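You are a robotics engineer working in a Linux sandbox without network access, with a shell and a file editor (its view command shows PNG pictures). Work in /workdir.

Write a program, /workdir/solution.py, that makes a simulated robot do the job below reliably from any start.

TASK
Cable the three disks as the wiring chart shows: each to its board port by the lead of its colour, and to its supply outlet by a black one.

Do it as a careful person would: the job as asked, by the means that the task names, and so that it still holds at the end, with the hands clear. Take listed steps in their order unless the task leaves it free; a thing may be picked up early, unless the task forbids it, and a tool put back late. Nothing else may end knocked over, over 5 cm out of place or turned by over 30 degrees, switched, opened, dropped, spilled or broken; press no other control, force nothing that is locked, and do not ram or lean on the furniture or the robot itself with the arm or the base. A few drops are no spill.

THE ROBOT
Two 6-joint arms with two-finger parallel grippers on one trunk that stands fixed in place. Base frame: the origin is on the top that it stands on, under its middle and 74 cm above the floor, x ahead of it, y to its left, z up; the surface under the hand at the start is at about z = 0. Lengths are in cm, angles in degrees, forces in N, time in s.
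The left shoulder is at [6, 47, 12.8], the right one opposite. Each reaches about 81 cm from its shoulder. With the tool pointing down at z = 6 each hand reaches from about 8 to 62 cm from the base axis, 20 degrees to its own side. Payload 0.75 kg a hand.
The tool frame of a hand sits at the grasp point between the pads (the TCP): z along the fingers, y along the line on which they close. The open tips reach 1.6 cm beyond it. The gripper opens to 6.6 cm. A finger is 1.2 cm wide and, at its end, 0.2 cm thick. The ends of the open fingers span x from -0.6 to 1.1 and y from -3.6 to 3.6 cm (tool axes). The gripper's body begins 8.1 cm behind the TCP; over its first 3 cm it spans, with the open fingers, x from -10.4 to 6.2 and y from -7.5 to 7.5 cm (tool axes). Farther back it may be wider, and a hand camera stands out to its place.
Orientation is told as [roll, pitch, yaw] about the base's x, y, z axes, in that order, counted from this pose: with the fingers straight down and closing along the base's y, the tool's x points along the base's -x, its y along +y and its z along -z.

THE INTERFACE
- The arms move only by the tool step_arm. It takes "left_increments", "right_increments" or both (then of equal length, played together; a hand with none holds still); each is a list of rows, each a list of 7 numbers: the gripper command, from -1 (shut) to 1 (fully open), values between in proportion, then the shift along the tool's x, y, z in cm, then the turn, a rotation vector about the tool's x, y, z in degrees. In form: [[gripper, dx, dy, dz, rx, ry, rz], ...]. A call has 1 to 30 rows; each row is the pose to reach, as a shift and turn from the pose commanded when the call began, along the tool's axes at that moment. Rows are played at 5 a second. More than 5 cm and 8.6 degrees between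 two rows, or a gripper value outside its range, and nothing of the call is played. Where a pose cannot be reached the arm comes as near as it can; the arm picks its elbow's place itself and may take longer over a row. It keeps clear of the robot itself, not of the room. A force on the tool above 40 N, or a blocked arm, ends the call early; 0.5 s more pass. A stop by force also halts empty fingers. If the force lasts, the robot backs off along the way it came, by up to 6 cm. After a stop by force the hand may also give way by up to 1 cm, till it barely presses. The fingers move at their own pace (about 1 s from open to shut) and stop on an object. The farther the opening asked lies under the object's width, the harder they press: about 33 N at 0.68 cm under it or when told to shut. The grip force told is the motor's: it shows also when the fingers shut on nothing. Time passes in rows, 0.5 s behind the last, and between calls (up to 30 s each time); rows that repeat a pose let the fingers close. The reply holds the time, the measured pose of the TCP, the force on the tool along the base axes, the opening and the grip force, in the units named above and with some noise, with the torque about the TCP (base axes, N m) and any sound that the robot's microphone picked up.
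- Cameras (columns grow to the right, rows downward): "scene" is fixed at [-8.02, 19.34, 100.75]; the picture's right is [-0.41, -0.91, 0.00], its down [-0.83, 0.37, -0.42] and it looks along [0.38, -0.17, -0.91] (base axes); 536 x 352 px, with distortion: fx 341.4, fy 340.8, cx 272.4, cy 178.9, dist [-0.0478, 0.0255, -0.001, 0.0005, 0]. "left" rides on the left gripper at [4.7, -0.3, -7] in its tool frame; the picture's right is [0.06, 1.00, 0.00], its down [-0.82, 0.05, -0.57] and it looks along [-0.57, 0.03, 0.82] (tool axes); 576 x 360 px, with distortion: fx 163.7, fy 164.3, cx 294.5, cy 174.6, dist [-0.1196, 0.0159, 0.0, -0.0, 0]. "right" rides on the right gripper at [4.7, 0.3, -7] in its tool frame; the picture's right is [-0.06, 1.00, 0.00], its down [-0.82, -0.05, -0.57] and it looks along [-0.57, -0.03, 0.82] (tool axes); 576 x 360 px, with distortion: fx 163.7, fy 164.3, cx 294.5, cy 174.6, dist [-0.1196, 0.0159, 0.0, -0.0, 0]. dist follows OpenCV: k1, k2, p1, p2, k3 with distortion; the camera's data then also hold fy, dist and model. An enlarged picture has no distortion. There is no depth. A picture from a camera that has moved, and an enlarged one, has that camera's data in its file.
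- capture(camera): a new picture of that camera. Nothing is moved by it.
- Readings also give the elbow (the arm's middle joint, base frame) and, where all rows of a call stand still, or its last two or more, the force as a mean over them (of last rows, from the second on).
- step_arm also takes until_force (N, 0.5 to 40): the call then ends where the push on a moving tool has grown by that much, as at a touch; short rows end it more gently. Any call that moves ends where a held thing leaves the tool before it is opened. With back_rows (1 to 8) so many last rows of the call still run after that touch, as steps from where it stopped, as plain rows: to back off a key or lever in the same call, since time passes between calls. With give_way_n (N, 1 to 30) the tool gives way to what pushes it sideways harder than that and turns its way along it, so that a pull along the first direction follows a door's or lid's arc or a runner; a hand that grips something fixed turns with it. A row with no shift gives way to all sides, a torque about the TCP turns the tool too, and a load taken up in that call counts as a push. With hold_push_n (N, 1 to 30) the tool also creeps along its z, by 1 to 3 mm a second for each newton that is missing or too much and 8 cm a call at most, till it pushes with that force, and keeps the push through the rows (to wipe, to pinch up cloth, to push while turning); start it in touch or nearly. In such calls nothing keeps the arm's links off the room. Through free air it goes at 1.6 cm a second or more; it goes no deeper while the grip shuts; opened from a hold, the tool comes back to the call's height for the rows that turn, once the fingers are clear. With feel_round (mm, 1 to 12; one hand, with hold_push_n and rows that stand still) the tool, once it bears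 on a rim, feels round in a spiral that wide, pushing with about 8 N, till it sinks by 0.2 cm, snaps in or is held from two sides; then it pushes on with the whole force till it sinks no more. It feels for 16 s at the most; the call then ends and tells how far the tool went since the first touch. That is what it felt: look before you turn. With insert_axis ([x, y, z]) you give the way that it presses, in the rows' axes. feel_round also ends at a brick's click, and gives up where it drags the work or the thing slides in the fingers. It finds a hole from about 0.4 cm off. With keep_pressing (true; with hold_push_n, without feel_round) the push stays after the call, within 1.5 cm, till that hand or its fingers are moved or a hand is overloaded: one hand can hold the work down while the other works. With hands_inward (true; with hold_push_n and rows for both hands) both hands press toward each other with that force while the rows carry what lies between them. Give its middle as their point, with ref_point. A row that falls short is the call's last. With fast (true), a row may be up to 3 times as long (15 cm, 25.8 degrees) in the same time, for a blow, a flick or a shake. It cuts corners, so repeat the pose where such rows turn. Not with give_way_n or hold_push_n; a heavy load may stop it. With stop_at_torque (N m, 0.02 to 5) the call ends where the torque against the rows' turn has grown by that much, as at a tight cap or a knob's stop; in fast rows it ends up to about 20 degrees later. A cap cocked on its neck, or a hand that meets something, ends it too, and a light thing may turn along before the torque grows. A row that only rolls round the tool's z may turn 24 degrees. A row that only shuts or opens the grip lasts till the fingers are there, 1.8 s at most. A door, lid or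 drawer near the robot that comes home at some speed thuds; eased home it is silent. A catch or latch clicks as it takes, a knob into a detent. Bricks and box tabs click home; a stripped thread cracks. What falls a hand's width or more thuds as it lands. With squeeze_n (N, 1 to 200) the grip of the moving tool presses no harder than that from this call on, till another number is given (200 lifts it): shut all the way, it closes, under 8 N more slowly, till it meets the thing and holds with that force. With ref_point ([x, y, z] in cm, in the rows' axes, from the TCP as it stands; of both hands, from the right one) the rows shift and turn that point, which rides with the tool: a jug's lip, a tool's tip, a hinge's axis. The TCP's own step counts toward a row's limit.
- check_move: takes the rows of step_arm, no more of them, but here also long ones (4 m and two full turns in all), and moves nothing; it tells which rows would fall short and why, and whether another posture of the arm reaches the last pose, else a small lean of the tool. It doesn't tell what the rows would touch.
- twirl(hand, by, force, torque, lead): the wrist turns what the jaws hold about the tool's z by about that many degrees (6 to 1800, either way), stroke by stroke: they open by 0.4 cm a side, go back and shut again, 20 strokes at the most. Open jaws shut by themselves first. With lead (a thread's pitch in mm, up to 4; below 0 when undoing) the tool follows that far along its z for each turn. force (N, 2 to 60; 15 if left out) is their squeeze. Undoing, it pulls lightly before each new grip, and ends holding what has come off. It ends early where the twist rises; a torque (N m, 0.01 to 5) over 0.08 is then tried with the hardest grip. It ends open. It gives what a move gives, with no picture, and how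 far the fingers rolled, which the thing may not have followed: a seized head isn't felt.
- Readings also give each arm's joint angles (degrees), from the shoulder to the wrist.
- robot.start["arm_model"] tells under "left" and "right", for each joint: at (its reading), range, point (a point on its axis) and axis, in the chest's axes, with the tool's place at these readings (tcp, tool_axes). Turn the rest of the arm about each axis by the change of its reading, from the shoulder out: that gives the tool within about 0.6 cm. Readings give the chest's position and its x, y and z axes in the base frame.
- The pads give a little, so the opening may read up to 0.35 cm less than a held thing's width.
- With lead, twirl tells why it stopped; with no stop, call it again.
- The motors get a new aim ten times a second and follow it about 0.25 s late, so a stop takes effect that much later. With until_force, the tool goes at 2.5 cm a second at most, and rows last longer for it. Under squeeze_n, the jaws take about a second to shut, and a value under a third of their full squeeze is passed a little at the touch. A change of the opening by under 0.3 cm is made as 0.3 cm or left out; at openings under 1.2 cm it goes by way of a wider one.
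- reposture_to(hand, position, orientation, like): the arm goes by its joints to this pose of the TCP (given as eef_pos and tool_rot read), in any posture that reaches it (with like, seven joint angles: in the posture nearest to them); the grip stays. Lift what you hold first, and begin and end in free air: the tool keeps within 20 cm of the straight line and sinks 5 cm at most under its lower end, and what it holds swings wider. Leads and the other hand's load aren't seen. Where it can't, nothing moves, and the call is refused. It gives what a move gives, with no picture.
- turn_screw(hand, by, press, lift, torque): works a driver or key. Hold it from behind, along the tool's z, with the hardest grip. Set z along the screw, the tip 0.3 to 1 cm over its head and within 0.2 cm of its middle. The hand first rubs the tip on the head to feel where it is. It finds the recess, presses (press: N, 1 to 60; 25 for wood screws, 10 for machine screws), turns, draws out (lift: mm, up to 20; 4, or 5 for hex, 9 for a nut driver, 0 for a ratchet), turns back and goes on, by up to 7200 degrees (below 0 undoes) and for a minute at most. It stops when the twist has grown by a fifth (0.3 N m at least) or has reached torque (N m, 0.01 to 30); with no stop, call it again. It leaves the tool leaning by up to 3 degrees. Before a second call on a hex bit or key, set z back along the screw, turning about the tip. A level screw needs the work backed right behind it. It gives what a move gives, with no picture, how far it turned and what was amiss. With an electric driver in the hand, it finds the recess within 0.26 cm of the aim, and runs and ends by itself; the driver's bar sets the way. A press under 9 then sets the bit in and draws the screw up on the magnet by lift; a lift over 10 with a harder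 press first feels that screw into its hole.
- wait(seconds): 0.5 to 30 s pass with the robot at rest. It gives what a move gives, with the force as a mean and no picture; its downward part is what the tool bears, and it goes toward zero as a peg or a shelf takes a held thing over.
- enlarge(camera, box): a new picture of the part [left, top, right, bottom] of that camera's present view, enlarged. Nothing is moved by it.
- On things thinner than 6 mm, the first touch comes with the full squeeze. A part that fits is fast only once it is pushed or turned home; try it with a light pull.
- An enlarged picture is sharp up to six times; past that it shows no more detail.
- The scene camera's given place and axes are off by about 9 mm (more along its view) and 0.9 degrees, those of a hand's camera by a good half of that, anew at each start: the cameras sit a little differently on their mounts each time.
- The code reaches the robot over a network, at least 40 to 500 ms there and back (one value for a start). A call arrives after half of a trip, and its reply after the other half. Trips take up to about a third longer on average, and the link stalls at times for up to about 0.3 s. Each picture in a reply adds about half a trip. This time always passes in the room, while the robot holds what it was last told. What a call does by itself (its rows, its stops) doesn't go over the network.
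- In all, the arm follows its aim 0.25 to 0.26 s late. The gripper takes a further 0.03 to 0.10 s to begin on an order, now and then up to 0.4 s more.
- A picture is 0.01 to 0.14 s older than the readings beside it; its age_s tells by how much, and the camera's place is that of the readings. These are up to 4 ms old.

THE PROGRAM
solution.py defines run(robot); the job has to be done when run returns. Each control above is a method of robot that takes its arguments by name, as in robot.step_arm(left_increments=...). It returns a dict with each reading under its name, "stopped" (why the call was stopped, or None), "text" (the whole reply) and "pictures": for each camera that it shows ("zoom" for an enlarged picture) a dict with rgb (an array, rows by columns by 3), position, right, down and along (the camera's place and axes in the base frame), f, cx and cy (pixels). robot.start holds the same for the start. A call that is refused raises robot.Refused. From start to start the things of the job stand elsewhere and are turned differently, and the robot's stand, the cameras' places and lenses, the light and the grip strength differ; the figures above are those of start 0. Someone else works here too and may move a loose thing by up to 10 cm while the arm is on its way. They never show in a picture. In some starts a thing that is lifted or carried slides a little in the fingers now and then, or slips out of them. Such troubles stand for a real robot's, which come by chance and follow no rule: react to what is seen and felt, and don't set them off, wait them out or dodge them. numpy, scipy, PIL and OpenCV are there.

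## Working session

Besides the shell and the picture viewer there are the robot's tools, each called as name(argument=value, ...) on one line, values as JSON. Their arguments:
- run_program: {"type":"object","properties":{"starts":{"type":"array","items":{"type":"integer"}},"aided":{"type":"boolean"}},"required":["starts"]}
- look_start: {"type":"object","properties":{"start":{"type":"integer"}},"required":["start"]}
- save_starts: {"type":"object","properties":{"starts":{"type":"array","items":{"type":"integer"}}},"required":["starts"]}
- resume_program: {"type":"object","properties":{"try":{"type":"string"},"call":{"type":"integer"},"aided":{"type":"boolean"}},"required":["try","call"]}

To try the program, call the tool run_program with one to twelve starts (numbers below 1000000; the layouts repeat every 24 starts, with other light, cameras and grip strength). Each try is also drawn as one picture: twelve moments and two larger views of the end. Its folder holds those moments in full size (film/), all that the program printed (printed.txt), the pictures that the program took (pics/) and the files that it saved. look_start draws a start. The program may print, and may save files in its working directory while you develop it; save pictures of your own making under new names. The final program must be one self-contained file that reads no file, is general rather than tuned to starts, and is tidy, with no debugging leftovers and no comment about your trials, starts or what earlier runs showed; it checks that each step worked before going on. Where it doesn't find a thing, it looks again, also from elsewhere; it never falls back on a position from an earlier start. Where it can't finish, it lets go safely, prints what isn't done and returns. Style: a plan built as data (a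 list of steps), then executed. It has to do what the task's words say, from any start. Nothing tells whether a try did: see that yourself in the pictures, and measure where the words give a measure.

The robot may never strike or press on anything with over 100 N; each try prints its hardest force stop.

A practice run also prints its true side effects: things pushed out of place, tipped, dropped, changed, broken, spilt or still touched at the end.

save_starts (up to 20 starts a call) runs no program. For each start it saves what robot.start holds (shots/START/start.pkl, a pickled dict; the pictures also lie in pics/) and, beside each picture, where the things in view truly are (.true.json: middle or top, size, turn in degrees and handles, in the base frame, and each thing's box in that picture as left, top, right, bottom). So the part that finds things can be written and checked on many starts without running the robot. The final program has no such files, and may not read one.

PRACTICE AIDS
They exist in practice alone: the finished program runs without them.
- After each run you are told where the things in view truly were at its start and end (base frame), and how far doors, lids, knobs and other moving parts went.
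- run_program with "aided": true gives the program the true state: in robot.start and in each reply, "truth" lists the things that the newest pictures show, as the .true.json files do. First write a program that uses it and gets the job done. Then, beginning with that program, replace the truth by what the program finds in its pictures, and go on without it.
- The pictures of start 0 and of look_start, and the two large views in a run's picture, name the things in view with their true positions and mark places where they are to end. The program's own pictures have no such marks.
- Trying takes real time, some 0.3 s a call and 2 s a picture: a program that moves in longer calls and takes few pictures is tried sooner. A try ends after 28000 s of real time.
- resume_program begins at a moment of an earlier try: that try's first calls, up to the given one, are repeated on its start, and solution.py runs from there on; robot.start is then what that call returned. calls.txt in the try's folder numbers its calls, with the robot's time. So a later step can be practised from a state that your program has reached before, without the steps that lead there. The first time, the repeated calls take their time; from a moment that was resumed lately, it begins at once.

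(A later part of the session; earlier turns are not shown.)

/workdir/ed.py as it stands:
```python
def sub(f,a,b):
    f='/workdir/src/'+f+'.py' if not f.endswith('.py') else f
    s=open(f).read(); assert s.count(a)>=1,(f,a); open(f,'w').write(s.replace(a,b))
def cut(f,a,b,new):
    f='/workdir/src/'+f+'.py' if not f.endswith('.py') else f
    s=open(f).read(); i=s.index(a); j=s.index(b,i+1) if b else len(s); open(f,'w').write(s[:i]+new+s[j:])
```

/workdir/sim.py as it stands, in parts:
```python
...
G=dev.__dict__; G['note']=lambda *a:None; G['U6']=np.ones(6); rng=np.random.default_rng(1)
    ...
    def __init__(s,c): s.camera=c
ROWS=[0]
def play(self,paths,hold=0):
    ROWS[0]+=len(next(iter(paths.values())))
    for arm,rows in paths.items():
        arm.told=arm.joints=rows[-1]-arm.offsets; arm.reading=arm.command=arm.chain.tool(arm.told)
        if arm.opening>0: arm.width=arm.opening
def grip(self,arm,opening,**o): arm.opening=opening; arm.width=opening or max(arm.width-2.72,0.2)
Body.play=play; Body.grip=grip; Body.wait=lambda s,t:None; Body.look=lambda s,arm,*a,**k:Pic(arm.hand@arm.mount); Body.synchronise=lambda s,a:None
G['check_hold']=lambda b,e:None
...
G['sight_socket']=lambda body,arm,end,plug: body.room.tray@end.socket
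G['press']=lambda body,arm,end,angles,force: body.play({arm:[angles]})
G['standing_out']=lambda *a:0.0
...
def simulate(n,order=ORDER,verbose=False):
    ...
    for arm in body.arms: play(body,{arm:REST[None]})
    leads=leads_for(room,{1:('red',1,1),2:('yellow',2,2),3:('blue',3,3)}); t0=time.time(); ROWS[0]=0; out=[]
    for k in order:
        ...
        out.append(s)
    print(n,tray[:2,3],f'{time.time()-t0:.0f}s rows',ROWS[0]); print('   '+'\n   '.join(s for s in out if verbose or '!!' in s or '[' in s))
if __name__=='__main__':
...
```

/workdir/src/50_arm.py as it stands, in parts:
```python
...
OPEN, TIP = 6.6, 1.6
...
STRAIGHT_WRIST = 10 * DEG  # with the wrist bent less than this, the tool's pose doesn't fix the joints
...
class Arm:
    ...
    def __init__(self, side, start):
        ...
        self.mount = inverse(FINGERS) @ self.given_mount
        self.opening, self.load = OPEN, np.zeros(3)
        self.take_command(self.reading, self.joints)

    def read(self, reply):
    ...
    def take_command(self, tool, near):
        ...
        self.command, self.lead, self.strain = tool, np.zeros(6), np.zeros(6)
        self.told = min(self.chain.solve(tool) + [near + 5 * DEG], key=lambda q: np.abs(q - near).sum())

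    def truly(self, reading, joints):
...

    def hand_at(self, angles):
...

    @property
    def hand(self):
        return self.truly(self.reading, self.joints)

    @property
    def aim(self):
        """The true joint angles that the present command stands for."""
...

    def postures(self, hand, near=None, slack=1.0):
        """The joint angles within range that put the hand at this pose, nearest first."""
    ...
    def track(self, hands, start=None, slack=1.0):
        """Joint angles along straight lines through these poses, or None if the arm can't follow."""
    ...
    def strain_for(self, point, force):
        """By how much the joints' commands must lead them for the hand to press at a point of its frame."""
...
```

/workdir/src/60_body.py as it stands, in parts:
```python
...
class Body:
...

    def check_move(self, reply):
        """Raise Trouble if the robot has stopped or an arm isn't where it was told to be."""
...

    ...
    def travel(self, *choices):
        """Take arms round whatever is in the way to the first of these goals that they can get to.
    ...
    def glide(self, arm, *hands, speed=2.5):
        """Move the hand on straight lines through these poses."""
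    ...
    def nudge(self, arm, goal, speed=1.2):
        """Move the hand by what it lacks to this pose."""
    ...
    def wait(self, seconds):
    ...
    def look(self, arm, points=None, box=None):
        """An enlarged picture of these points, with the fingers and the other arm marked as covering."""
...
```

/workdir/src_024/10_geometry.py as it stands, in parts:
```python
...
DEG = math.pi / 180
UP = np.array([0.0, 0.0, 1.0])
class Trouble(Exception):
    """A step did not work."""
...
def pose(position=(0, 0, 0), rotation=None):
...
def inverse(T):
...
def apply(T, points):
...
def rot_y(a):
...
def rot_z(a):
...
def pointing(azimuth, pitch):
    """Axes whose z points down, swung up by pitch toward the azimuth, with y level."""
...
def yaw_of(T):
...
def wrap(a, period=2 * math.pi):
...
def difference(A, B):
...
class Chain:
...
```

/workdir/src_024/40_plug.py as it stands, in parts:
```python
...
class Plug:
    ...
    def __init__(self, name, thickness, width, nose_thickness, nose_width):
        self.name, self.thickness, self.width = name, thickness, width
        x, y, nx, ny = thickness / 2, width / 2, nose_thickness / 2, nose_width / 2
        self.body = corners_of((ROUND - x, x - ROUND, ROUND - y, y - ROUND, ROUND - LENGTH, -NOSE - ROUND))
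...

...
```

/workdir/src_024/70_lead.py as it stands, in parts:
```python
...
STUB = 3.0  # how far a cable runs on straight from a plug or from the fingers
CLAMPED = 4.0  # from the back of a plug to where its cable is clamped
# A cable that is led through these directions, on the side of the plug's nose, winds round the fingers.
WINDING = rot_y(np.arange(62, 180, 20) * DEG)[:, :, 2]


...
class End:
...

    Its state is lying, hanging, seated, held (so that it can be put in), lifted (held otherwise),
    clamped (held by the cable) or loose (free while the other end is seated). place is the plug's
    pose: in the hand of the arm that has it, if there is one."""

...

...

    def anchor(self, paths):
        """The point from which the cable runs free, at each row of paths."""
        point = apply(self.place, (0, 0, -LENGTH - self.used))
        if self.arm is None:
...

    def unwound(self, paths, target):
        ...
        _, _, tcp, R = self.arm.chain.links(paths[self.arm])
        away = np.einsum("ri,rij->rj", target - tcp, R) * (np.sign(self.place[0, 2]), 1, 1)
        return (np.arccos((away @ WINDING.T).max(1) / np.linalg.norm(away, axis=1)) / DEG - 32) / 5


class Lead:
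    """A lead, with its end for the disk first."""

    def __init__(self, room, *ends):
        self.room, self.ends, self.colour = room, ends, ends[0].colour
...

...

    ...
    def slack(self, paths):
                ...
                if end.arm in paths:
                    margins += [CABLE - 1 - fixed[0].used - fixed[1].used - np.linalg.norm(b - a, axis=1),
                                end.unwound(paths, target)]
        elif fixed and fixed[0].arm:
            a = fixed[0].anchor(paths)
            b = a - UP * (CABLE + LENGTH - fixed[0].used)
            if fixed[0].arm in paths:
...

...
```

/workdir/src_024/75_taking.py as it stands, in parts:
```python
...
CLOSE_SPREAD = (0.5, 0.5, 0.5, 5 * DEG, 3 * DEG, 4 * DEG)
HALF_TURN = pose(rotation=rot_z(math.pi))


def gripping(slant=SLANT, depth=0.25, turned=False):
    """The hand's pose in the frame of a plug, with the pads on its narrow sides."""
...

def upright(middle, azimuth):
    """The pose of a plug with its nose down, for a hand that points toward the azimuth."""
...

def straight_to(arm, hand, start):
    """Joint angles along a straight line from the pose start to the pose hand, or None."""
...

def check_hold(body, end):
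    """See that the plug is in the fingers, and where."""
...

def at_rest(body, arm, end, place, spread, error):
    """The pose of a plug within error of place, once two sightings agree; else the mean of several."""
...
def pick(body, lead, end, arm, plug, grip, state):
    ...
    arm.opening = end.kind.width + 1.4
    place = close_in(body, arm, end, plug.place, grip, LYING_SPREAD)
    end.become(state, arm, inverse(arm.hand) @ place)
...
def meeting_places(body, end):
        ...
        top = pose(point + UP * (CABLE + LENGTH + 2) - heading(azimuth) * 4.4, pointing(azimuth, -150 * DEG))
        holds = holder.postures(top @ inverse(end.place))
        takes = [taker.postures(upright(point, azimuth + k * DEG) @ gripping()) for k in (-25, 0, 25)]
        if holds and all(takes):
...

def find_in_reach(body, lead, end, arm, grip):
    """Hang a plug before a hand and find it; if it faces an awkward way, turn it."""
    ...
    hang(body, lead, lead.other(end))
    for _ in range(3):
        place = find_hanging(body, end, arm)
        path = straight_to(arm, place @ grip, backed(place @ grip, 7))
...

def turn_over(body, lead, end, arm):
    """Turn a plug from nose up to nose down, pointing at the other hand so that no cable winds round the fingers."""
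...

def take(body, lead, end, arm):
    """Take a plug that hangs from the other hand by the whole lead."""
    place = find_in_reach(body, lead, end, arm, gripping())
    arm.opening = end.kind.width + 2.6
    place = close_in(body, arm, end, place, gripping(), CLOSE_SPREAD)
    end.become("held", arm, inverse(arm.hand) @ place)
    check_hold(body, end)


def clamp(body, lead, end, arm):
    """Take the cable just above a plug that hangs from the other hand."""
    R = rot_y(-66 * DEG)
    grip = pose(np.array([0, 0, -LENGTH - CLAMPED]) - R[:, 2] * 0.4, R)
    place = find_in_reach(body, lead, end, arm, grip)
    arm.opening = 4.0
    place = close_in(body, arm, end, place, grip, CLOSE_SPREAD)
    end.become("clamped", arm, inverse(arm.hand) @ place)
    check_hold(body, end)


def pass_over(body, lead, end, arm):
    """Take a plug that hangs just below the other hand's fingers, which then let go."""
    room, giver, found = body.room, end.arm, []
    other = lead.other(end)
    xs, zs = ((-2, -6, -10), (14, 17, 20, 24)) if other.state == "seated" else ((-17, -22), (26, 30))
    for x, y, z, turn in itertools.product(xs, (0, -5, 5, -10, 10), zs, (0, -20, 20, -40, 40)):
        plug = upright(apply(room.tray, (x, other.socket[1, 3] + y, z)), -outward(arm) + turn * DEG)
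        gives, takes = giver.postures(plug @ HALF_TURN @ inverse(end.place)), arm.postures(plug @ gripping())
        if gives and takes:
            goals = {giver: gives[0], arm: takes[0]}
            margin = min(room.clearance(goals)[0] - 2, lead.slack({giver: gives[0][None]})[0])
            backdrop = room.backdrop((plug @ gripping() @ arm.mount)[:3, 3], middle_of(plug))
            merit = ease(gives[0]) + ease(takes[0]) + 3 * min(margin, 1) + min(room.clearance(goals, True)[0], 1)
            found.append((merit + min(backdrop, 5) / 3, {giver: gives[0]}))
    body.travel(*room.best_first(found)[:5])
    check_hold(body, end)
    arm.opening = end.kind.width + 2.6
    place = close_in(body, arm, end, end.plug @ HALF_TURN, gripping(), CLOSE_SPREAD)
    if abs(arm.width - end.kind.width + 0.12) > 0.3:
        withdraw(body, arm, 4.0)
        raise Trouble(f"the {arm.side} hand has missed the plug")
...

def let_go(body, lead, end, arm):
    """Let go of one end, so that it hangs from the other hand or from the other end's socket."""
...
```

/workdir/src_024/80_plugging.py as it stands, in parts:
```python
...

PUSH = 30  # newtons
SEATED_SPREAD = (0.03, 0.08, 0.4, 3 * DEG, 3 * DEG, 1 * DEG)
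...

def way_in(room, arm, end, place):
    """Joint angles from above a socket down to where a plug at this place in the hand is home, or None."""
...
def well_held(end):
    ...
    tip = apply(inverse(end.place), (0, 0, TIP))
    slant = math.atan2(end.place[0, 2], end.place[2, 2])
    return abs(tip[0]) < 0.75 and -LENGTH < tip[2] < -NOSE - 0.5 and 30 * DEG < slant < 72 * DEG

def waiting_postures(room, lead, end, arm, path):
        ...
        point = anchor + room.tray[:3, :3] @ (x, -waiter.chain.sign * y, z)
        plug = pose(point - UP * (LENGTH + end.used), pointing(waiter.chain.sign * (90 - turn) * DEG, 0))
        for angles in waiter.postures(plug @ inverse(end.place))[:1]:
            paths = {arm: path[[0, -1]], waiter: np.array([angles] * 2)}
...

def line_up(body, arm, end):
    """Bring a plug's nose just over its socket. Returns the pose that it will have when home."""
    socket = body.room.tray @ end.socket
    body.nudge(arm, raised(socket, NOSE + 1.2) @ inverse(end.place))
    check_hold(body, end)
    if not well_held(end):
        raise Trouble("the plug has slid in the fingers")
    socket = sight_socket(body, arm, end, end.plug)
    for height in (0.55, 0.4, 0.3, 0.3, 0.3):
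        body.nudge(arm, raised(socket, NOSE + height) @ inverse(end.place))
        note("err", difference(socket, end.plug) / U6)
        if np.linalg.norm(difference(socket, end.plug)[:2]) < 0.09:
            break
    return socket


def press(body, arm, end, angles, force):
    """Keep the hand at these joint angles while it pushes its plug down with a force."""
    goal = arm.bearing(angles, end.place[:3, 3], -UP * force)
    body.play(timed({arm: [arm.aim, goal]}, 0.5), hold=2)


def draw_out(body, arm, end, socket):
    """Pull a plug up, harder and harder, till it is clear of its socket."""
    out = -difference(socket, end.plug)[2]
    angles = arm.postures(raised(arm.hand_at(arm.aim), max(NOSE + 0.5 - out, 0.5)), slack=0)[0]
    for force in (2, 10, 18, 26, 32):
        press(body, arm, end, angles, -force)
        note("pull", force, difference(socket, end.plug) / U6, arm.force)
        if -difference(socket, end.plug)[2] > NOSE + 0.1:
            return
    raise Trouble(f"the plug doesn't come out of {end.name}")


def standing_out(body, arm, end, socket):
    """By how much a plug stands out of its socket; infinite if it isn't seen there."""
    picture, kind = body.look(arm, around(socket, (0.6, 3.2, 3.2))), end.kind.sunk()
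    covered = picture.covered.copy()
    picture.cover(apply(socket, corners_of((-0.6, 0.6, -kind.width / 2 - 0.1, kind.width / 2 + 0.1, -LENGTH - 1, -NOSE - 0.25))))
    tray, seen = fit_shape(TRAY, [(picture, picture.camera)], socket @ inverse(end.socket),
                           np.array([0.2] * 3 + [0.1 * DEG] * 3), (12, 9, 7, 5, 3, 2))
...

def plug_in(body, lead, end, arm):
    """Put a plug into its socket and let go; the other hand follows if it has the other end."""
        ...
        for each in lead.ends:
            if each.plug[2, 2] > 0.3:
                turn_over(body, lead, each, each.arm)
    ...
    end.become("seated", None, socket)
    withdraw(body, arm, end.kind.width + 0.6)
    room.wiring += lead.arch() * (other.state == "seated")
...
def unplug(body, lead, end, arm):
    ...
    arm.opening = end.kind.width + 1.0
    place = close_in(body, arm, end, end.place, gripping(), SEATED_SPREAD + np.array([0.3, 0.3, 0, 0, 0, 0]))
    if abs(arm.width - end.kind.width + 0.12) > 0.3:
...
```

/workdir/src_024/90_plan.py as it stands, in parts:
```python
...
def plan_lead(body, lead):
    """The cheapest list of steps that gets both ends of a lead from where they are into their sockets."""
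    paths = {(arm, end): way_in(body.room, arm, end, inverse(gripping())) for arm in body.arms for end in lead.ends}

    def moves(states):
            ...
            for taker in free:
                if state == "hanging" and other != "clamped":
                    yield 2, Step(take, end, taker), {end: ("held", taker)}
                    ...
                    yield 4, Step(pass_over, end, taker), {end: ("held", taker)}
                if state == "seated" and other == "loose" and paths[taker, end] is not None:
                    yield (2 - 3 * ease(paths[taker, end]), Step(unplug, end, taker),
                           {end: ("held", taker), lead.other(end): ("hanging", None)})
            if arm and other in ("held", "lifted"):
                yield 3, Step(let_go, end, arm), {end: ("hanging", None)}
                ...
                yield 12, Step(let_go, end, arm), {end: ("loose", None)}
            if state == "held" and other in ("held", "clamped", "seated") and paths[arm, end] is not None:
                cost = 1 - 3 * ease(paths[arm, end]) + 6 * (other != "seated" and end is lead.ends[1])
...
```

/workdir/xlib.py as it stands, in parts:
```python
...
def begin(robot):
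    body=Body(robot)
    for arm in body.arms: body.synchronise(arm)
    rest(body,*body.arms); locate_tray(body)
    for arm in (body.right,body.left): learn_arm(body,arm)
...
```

```bash
cd /workdir && cat > e2.py <<'E'
from ed import *
sub('50_arm','''        self.told = min(self.chain.solve(tool) + [near + 5 * DEG], key=lambda q: np.abs(q - near).sum())
''','''        self.told = next((q for q in self.chain.solve(tool) if np.abs(q - near).max() < 5 * DEG), near)
''')
sub('50_arm','''        self.opening, self.load = OPEN, np.zeros(3)
''','''        self.opening, self.load, self.miss = OPEN, np.zeros(3), np.eye(4)
''')
sub('60_body','check_move','verify')
sub('xlib.py','    for arm in body.arms: body.synchronise(arm)\n','')
# ---- leads
sub('70_lead','''CLAMPED = 4.0  # from the back of a plug to where its cable is clamped
# A cable that is led through these directions, on the side of the plug's nose, winds round the fingers.
WINDING = rot_y(np.arange(62, 180, 20) * DEG)[:, :, 2]
''','''SPAN = CABLE - 2 * STUB - 1  # the most that may lie between those straight parts
''')
sub('70_lead','''    Its state is lying, hanging, seated, held (so that it can be put in), lifted (held otherwise),
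    clamped (held by the cable) or loose (free while the other end is seated). place is the plug's
    pose: in the hand of the arm that has it, if there is one."""''','''    Its state is lying, hanging, seated, held (so that it can be put in), pinched (by its nose),
    lifted (held in any other way) or loose (free while the other end is seated). place is the
    plug's pose: in the hand of the arm that has it, if there is one."""''')
cut('70_lead','    @property\n    def used','    def anchor','''    @property
    def slant(self):
        """The angle from the fingers' direction to the nose's, toward the camera's side."""
        return math.atan2(self.place[0, 2], self.place[2, 2])

''')
sub('70_lead','(0, 0, -LENGTH - self.used)','(0, 0, -LENGTH - STUB)')
cut('70_lead','        away = np.einsum','\n\n\nclass Lead','''        away = np.einsum("ri,rij->rj", target - tcp, R) * (np.sign(self.slant), 1, 1)
        winding = rot_y(np.linspace(abs(self.slant) + 12 * DEG, 162 * DEG, 6))[:, :, 2]
        return (np.arccos((away @ winding.T).max(1) / np.linalg.norm(away, axis=1)) / DEG - 32) / 5''')
sub('70_lead','''                    margins += [CABLE - 1 - fixed[0].used - fixed[1].used - np.linalg.norm(b - a, axis=1),
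                                end.unwound(paths, target)]''','''                    margins += [SPAN - np.linalg.norm(b - a, axis=1), end.unwound(paths, target)]''')
sub('70_lead','CABLE + LENGTH - fixed[0].used','CABLE + LENGTH - STUB')
# ---- taking
cut('75_taking','def gripping(','def upright','''def gripping(slant=SLANT, depth=0.25, turned=False, back=NOSE + 1.15):
    """The hand's pose in the frame of a plug, with the pads on its narrow sides."""
    R = rot_y(-slant) @ rot_z(math.pi * turned)
    return pose(np.array([-depth, 0, -back]) - R[:, 2] * TIP, R)


GRIPS = {"held": gripping(), "pinched": gripping(165 * DEG, 0.0, True, 0.55)}


''')
cut('75_taking','def check_hold(','def at_rest','''def check_grip(arm, kind, state):
    """Feel that the fingers have shut on a plug's narrow sides."""
    if not (kind.nose_width if state == "pinched" else kind.width) - 0.33 < arm.width < kind.width + 0.1:
        raise Trouble(f"the {arm.side} hand has no good hold of the plug")


def check_hold(body, end):
    """See that the plug is in the fingers, and where."""
    arm = end.arm
    check_grip(arm, end.kind, end.state)
    picture = body.look(arm, around(end.plug, (0.6, 2.2, 2.3)))
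    place, share = refit_plug(picture, end.colour, end.kind, end.plug, HELD_SPREAD, 0.9)
    note("hold", arm.width, share, difference(end.plug, place) / U6)
    if share < 0.4:
        raise Trouble(f"the plug isn't where the {arm.side} hand should have it")
    end.become(end.state, arm, inverse(arm.hand) @ place)


''')
sub('40_plug','''        self.name, self.thickness, self.width = name, thickness, width
''','''        self.name, self.thickness, self.width, self.nose_width = name, thickness, width, nose_width
''')
sub('75_taking','''        holds = holder.postures(top @ inverse(end.place))
''','''        holds = [angles for way in (top, top @ HALF_TURN)[:1 + (end.state == "pinched")]
                 for angles in holder.postures(way @ inverse(end.place))]
''')
cut('75_taking','def find_in_reach','def turn_over','''def find_in_reach(body, lead, end, arm):
    """Hang a plug before a hand and find it; if it faces an awkward way, turn it."""
    holder, grip = lead.other(end).arm, GRIPS["held"]
    hang(body, lead, lead.other(end))
    for _ in range(3):
        place = find_hanging(body, end, arm)
        path = straight_to(arm, place @ grip, backed(place @ grip, 7))
        if path is not None and body.room.clearance({arm: path}).min() > 1.5 and ease(path) > -1.6:
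            return place
        turn = np.clip(wrap(yaw_of(end.place) - yaw_of(place)), -50 * DEG, 50 * DEG)
        about = pose(middle_of(end.place), rot_z(turn)) @ pose(-middle_of(place))
        rest(body, arm)
        hand = about @ holder.hand_at(holder.aim)
        body.travel(*({holder: angles} for angles in holder.postures(hand)))
        body.wait(3)
    raise Trouble(f"the {arm.side} arm can't get at the hanging plug")


''')
cut('75_taking','def take(','def let_go','''def take(body, lead, end, arm):
    """Take a plug that hangs from the other hand by the whole lead."""
    place = find_in_reach(body, lead, end, arm)
    arm.opening = end.kind.width + 2.6
    place = close_in(body, arm, end, place, GRIPS["held"], CLOSE_SPREAD)
    end.become("held", arm, inverse(arm.hand) @ place)
    check_hold(body, end)


def handing_postures(body, lead, end, arm, grip):
    """Joint angles, best first, in which a hand offers its plug to the other one."""
    room, giver, other, found = body.room, end.arm, lead.other(end), []
    if other.state == "seated":
        places = itertools.product((-2, -6, -10), other.socket[1, 3] + np.arange(-12, 13, 6), (17, 22, 27))
    else:
        places = itertools.product((-17, -22), np.arange(-12, 13, 6) - room.tray[1, 3], (34, 39))
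    for place, turn, tilt in itertools.product(places, range(-75, 76, 25), (-15, 10, 35, 60, 85)):
        azimuth = turn * DEG + outward(giver if end.state == "pinched" else arm)
        plug = pose(apply(room.tray, place), lying(azimuth) @ rot_y(tilt * DEG))
        gives, takes = giver.postures(plug @ inverse(end.place)), arm.postures(plug @ grip)
        if gives and takes and arm.postures(backed(plug @ grip, 7)):
            goals = {giver: gives[0], arm: takes[0]}
            margin = min(room.clearance(goals)[0] - 2.5, room.clearance(goals, True)[0], lead.slack({giver: gives[0][None]})[0])
            backdrop = room.backdrop((plug @ grip @ arm.mount)[:3, 3], middle_of(plug))
            merit = ease(gives[0]) + ease(takes[0]) + 2 * min(margin, 2) + min(backdrop, 6) / 3
            found.append((merit - np.abs(gives[0] - giver.aim).sum() / 6, gives[0]))
    return room.best_first(found)


def hand_over(body, lead, end, arm, state):
    """Take a plug out of the other hand's fingers, which then let go."""
    giver = end.arm
    rest(body, arm)
    body.travel(*({giver: angles} for angles in handing_postures(body, lead, end, arm, GRIPS[state])[:5]))
    check_hold(body, end)
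    note("handing", middle_of(end.plug), end.plug[:3, 2], giver.aim / DEG)
    arm.opening = end.kind.width + 1.6
    place = close_in(body, arm, end, end.plug, GRIPS[state], HANDED_SPREAD)
    note("against giver", difference(end.plug, place) / U6, arm.width)
    check_grip(arm, end.kind, state)
    end.become(state, arm, inverse(arm.hand) @ place)
    withdraw(body, giver, end.kind.width + 1.6)
    check_hold(body, end)
    rest(body, giver)


''')
sub('75_taking','HALF_TURN =','HANDED_SPREAD = (0.25, 0.25, 0.25, 2 * DEG, 3 * DEG, 2 * DEG)\nHALF_TURN =')
# ---- plugging
cut('80_plugging','PUSH = 30','def way_in','''FORCES = (4, 13, 21, 28, 33)  # newtons
SPOTS = ((0, 0), (-0.1, 0), (0.1, 0), (-0.2, 0), (0.2, 0), (0, 0.08), (0, -0.08), (-0.12, 0.06), (-0.12, -0.06))
PLAY = np.array([0.35, 0.7, 0.4, 0.5, 0.6, 0.4]) * DEG  # a joint that has turned so far has taken up its friction
RIM = 0.6  # a plug on a socket's rim stands out by about this much
HOME = 0.22  # a plug that stands out by more than this isn't home


''')
sub('80_plugging','''    slant = math.atan2(end.place[0, 2], end.place[2, 2])
''','')
sub('80_plugging','30 * DEG < slant <','30 * DEG < end.slant <')
sub('80_plugging','''        plug = pose(point - UP * (LENGTH + end.used), pointing(waiter.chain.sign * (90 - turn) * DEG, 0))
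        for angles in waiter.postures(plug @ inverse(end.place))[:1]:''','''        R = pointing(waiter.chain.sign * (90 - turn) * DEG, (80 if end.state == "pinched" else 50) * DEG)
        for angles in waiter.postures(pose(point - R @ apply(end.place, (0, 0, -LENGTH - STUB)), R))[:1]:''')
cut('80_plugging','def line_up','def plug_in','''def line_up(body, arm, end):
    """Look at a plug just over its socket, and at that. Returns the pose that it will have when home."""
    body.nudge(arm, raised(body.room.tray @ end.socket, RIM + 1.3) @ inverse(end.place))
    check_hold(body, end)
    if not well_held(end):
        raise Trouble("the plug has slid in the fingers")
    return sight_socket(body, arm, end, end.plug)


def set_down(body, arm, end, socket):
    """Lower a plug's nose onto a socket.

    The joints come from the same side each time, so the hand misses alike, which is made up for."""
    def angles_for(plug):
        return reach(arm, inverse(arm.miss) @ plug @ inverse(end.place))

    over = raised(socket, RIM + 0.55)
    side = np.where(angles_for(over) - angles_for(socket) > -0.02 * DEG, PLAY, -PLAY)
    for _ in range(4):
        high, hand = angles_for(over), arm.hand_at(arm.aim)
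        start = reach(arm, raised(hand, max(arm.hand_at(high)[2, 3] - hand[2, 3], 0)))
        body.play({arm: [start] + [high + side * k for k in (1, 1, 0.6, 0.25, 0)]}, hold=1)
        arm.miss = arm.hand @ inverse(arm.hand_at(arm.aim))
        note("err", difference(over, end.plug) / U6)
        if np.linalg.norm(difference(over, end.plug)[:2]) < 0.04:
            break
    body.play({arm: np.linspace(arm.aim, angles_for(raised(socket, RIM - 0.25)), 4)[1:]})


def press(body, arm, end, force):
    """Push a plug down with a force, the hand keeping its place."""
    strain = arm.strain_for(end.place[:3, 3], -UP * force)
    body.play({arm: [arm.aim] * 3}, 2, np.linspace(arm.strain, strain, 4)[1:])


def push(body, arm, end, socket):
    """Push a plug harder and harder while it goes in. Tells whether it has got past the rim."""
    out = math.inf
    for force in FORCES:
        press(body, arm, end, force)
        note("push", force, difference(socket, end.plug) / U6, arm.force)
        before, out = out, -difference(socket, end.plug)[2]
        if before - out < 0.04 and (out > RIM - 0.15 or force > 25):
            break
    return out < RIM - 0.15


def draw_out(body, arm, end, socket):
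    """Pull a plug up, harder and harder, till it is clear of its socket."""
    out = -difference(socket, end.plug)[2]
    body.glide(arm, raised(arm.hand_at(arm.aim), max(RIM + 0.6 - out, 0.5)), speed=0.6)
    for force in (8, 16, 24, 31):
        note("pull", force, difference(socket, end.plug) / U6, arm.force)
        if -difference(socket, end.plug)[2] > RIM + 0.15:
            return
        press(body, arm, end, -force)
    if -difference(socket, end.plug)[2] < RIM + 0.15:
        raise Trouble(f"the plug doesn't come out of {end.name}")


def standing_out(body, arm, end, socket):
    """By how much the plug in a hand stands out of its socket, as the camera sees it."""
    picture, kind = body.look(arm, around(socket, (0.6, 3.2, 3.2))), end.kind.sunk()
    place, share = refit_plug(picture, end.colour, kind, end.plug, HELD_SPREAD, 0.5)
    picture.cover(around(place, (0.6, kind.width / 2 + 0.1, 1.5)))
    tray, seen = fit_shape(TRAY, [(picture, picture.camera)], socket @ inverse(end.socket),
                           np.array([0.1] * 3 + [0.1 * DEG] * 3), (9, 7, 5, 3, 2))
    eye, shoulder = apply(inverse(tray @ end.socket), [picture.camera[:3, 3], apply(place, (kind.thickness / 2, 0, -NOSE))])
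    shoulder += (eye - shoulder) * (kind.thickness / 2 - shoulder[0]) / (eye - shoulder)[0]
    picture.e.update(tray=tray, socket=end.socket, given=socket)
    note("stands out", share, seen, shoulder + (0, 0, NOSE), difference(end.plug, place) / U6, difference(socket, tray @ end.socket)[:3])
    return -shoulder[2] - NOSE if share > 0.4 and abs(shoulder[1]) < 0.2 else math.inf


def insert(body, arm, end):
    """Try spot after spot on a socket till the plug goes home. Returns its pose then."""
    for count, spot in enumerate(SPOTS):
        if count % 3 == 0:
            socket = line_up(body, arm, end)
        note("spot", spot)
        set_down(body, arm, end, socket @ pose((*spot, 0)))
        entered = push(body, arm, end, socket)
        if standing_out(body, arm, end, socket) < HOME and entered:
            press(body, arm, end, 1)
            return socket
        if entered:
            draw_out(body, arm, end, socket)
    draw_out(body, arm, end, socket)
    raise Trouble(f"the plug doesn't go into {end.name}")


''')
cut('80_plugging','    for _ in range(3):\n        socket = line_up','    withdraw(body, arm, end.kind.width + 0.6)','''    end.become("seated", None, insert(body, arm, end))
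''')
sub('80_plugging','            if each.plug[2, 2] > 0.3:','            if each.state == "held" and each.plug[2, 2] > 0.3:')
cut('80_plugging','    place = close_in(body, arm, end, end.place, gripping(), SEATED','    end.become("held", arm, inverse(arm.hand) @ place)\n    lead.other(end).become("hanging")','''    place = close_in(body, arm, end, end.place, GRIPS["held"], HANDED_SPREAD)
    check_grip(arm, end.kind, "held")
''')
sub('75_taking','def straight_to(','''def reach(arm, hand):
    """The joint angles for a pose of the hand that is close by."""
    path = arm.track([hand], slack=0)
    if path is None:
        raise Trouble(f"the {arm.side} arm can't reach")
    return path[-1]


def straight_to(''')
sub('75_taking','plug.place, grip','plug.place, grip')
sub('75_taking','upright(point, azimuth + k * DEG) @ gripping()','upright(point, azimuth + k * DEG) @ GRIPS["held"]')
# ---- plan
sub('90_plan','inverse(gripping())','inverse(GRIPS["held"])')
cut('90_plan','                if state == "hanging" and other','                if state == "seated" and','''                if state == "hanging":
                    yield 2, Step(take, end, taker), {end: ("held", taker)}
                if state == "pinched":
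                    yield 2, Step(hand_over, end, taker, ("held",)), {end: ("held", taker)}
                if state == "held" or (state == "lifted" and end.arm is arm and 0 < end.slant < 85 * DEG):
                    yield 3, Step(hand_over, end, taker, ("pinched",)), {end: ("pinched", taker)}
''')
sub('90_plan','other in ("held", "lifted")','other in ("held", "lifted", "pinched")')
sub('90_plan','other in ("held", "clamped", "seated")','other in ("held", "pinched", "seated")')
E
python3 e2.py && python3 - <<'E'
import re
s=open('/workdir/sim.py').read()
s=s.replace("def play(self,paths,hold=0):","def play(self,paths,hold=0,strains=None):")
s=s.replace("def grip(self,arm,opening,**o): arm.opening=opening; arm.width=opening or max(arm.width-2.72,0.2)","def grip(self,arm,opening,**o): arm.opening=opening; arm.width=opening or 1.48")
s=s.replace("Body.synchronise=lambda s,a:None","Body.reposture=lambda s,a,q:None; G['check_grip']=lambda *a:None")
s=s.replace("G['press']=lambda body,arm,end,angles,force: body.play({arm:[angles]})","G['push']=lambda *a:True")
s=s.replace("    ROWS[0]+=len(next(iter(paths.values())))\n","    ROWS[0]+=len(next(iter(paths.values()))); SING[0]+=np.any([np.abs(np.array(r)[:,4])<STRAIGHT_WRIST for r in paths.values()],axis=0).sum()\n").replace("ROWS=[0]","ROWS=[0]; SING=[0]").replace("ROWS[0]=0;","ROWS[0]=SING[0]=0;").replace("rows',ROWS[0])","rows',ROWS[0],'singular',SING[0])")
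open('/workdir/sim.py','w').write(s)
E
export OMP_NUM_THREADS=1; (timeout 550 python3 sim.py "(5,9,12)" v > v/s1.txt 2>&1 &) ; timeout 550 python3 sim.py "(8,11,16)" v; sleep 5; cat v/s1.txt
```

```text
8 [27.61 -5.89] 17s rows 1642 singular 45
   yel2: pick-l0 take-r1 plug-l0 plug-r1
   bla2: pick-r1 hand-l1 take-r0 !!there is no free way for the arm @take/find_in_reach/hang/travel
   blu3: pick-l1 take-r0 plug-r0 plug-l1
   bla1: pick-r1 take-l0 plug-l0 plug-r1
   red1: pick-l0 take-r1 plug-l0[4s] plug-r1
   bla3: !!there is no way to fit it @plan_lead
11 [28.49 -0.32] 19s rows 1686 singular 54
   yel2: pick-l0 take-r1 plug-l0 plug-r1
   bla2: pick-r1 take-l0 plug-l0[5s] plug-r1
   blu3: pick-l1 take-r0 plug-r0 plug-l1
   bla1: pick-r1 take-l0 plug-l0 plug-r1
   red1: pick-l1 hand-r1 take-l0 !!there is no free way for the arm @take/find_in_reach/hang/travel
   bla3: !!there is no way to fit it @plan_lead
16 [ 28.24 -26.62] 4s rows 705 singular 0
   yel2: pick-l0 take-r1 !!the hanging plug is nowhere to be seen @take/find_in_reach/find_hanging
   bla2: pick-r1 hand-l1 take-r0 !!there is no free way for the arm @take/find_in_reach/hang/travel
   blu3: !!there is no way to fit it @plan_lead
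   bla1: pick-r1 hand-l1 take-r0 !!there is no free way for the arm @take/find_in_reach/hang/travel
   red1: pick-r1 hand-l1 !!the right arm can't reach @hand_over/withdraw/glide
   bla3: !!there is no way to fit it @plan_lead
5 [23.01 -6.41] 12s rows 1277 singular 33
   yel2: pick-l0 take-r1 plug-l0 plug-r1
   bla2: pick-r1 hand-l1 take-r0 !!there is no free way for the arm @take/find_in_reach/hang/travel
   blu3: pick-l1 take-r0 plug-r0 plug-l1
   bla1: pick-l0 take-r1 !!there is no free way for the arm @take/find_in_reach/hang/travel
   red1: pick-l0 take-r1 plug-l0 plug-r1
   bla3: !!there is no way to fit it @plan_lead
9 [29.4 -0.8] 16s rows 1713 singular 63
   yel2: pick-l0 take-r1 plug-l0 plug-r1
   bla2: pick-r1 take-l0 plug-l0 plug-r1
   blu3: pick-l1 take-r0 plug-r0 plug-l1
   bla1: pick-r1 take-l0 !!the hanging plug is nowhere to be seen @take/find_in_reach/find_hanging
   red1: pick-l0 take-r1 plug-l0 plug-r1
   bla3: !!there is no way to fit it @plan_lead
12 [33.52 -6.96] 15s rows 1572 singular 17
   yel2: pick-l1 take-r0 plug-r0 plug-l1
   bla2: pick-r1 hand-l1 take-r0 !!there is no free way for the arm @take/find_in_reach/hang/travel
   blu3: pick-l1 take-r0 plug-r0 plug-l1
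   bla1: pick-r1 take-l0 plug-l0 plug-r1
   red1: pick-l0 take-r1 plug-l0 plug-r1
   bla3: !!there is no way to fit it @plan_lead
```

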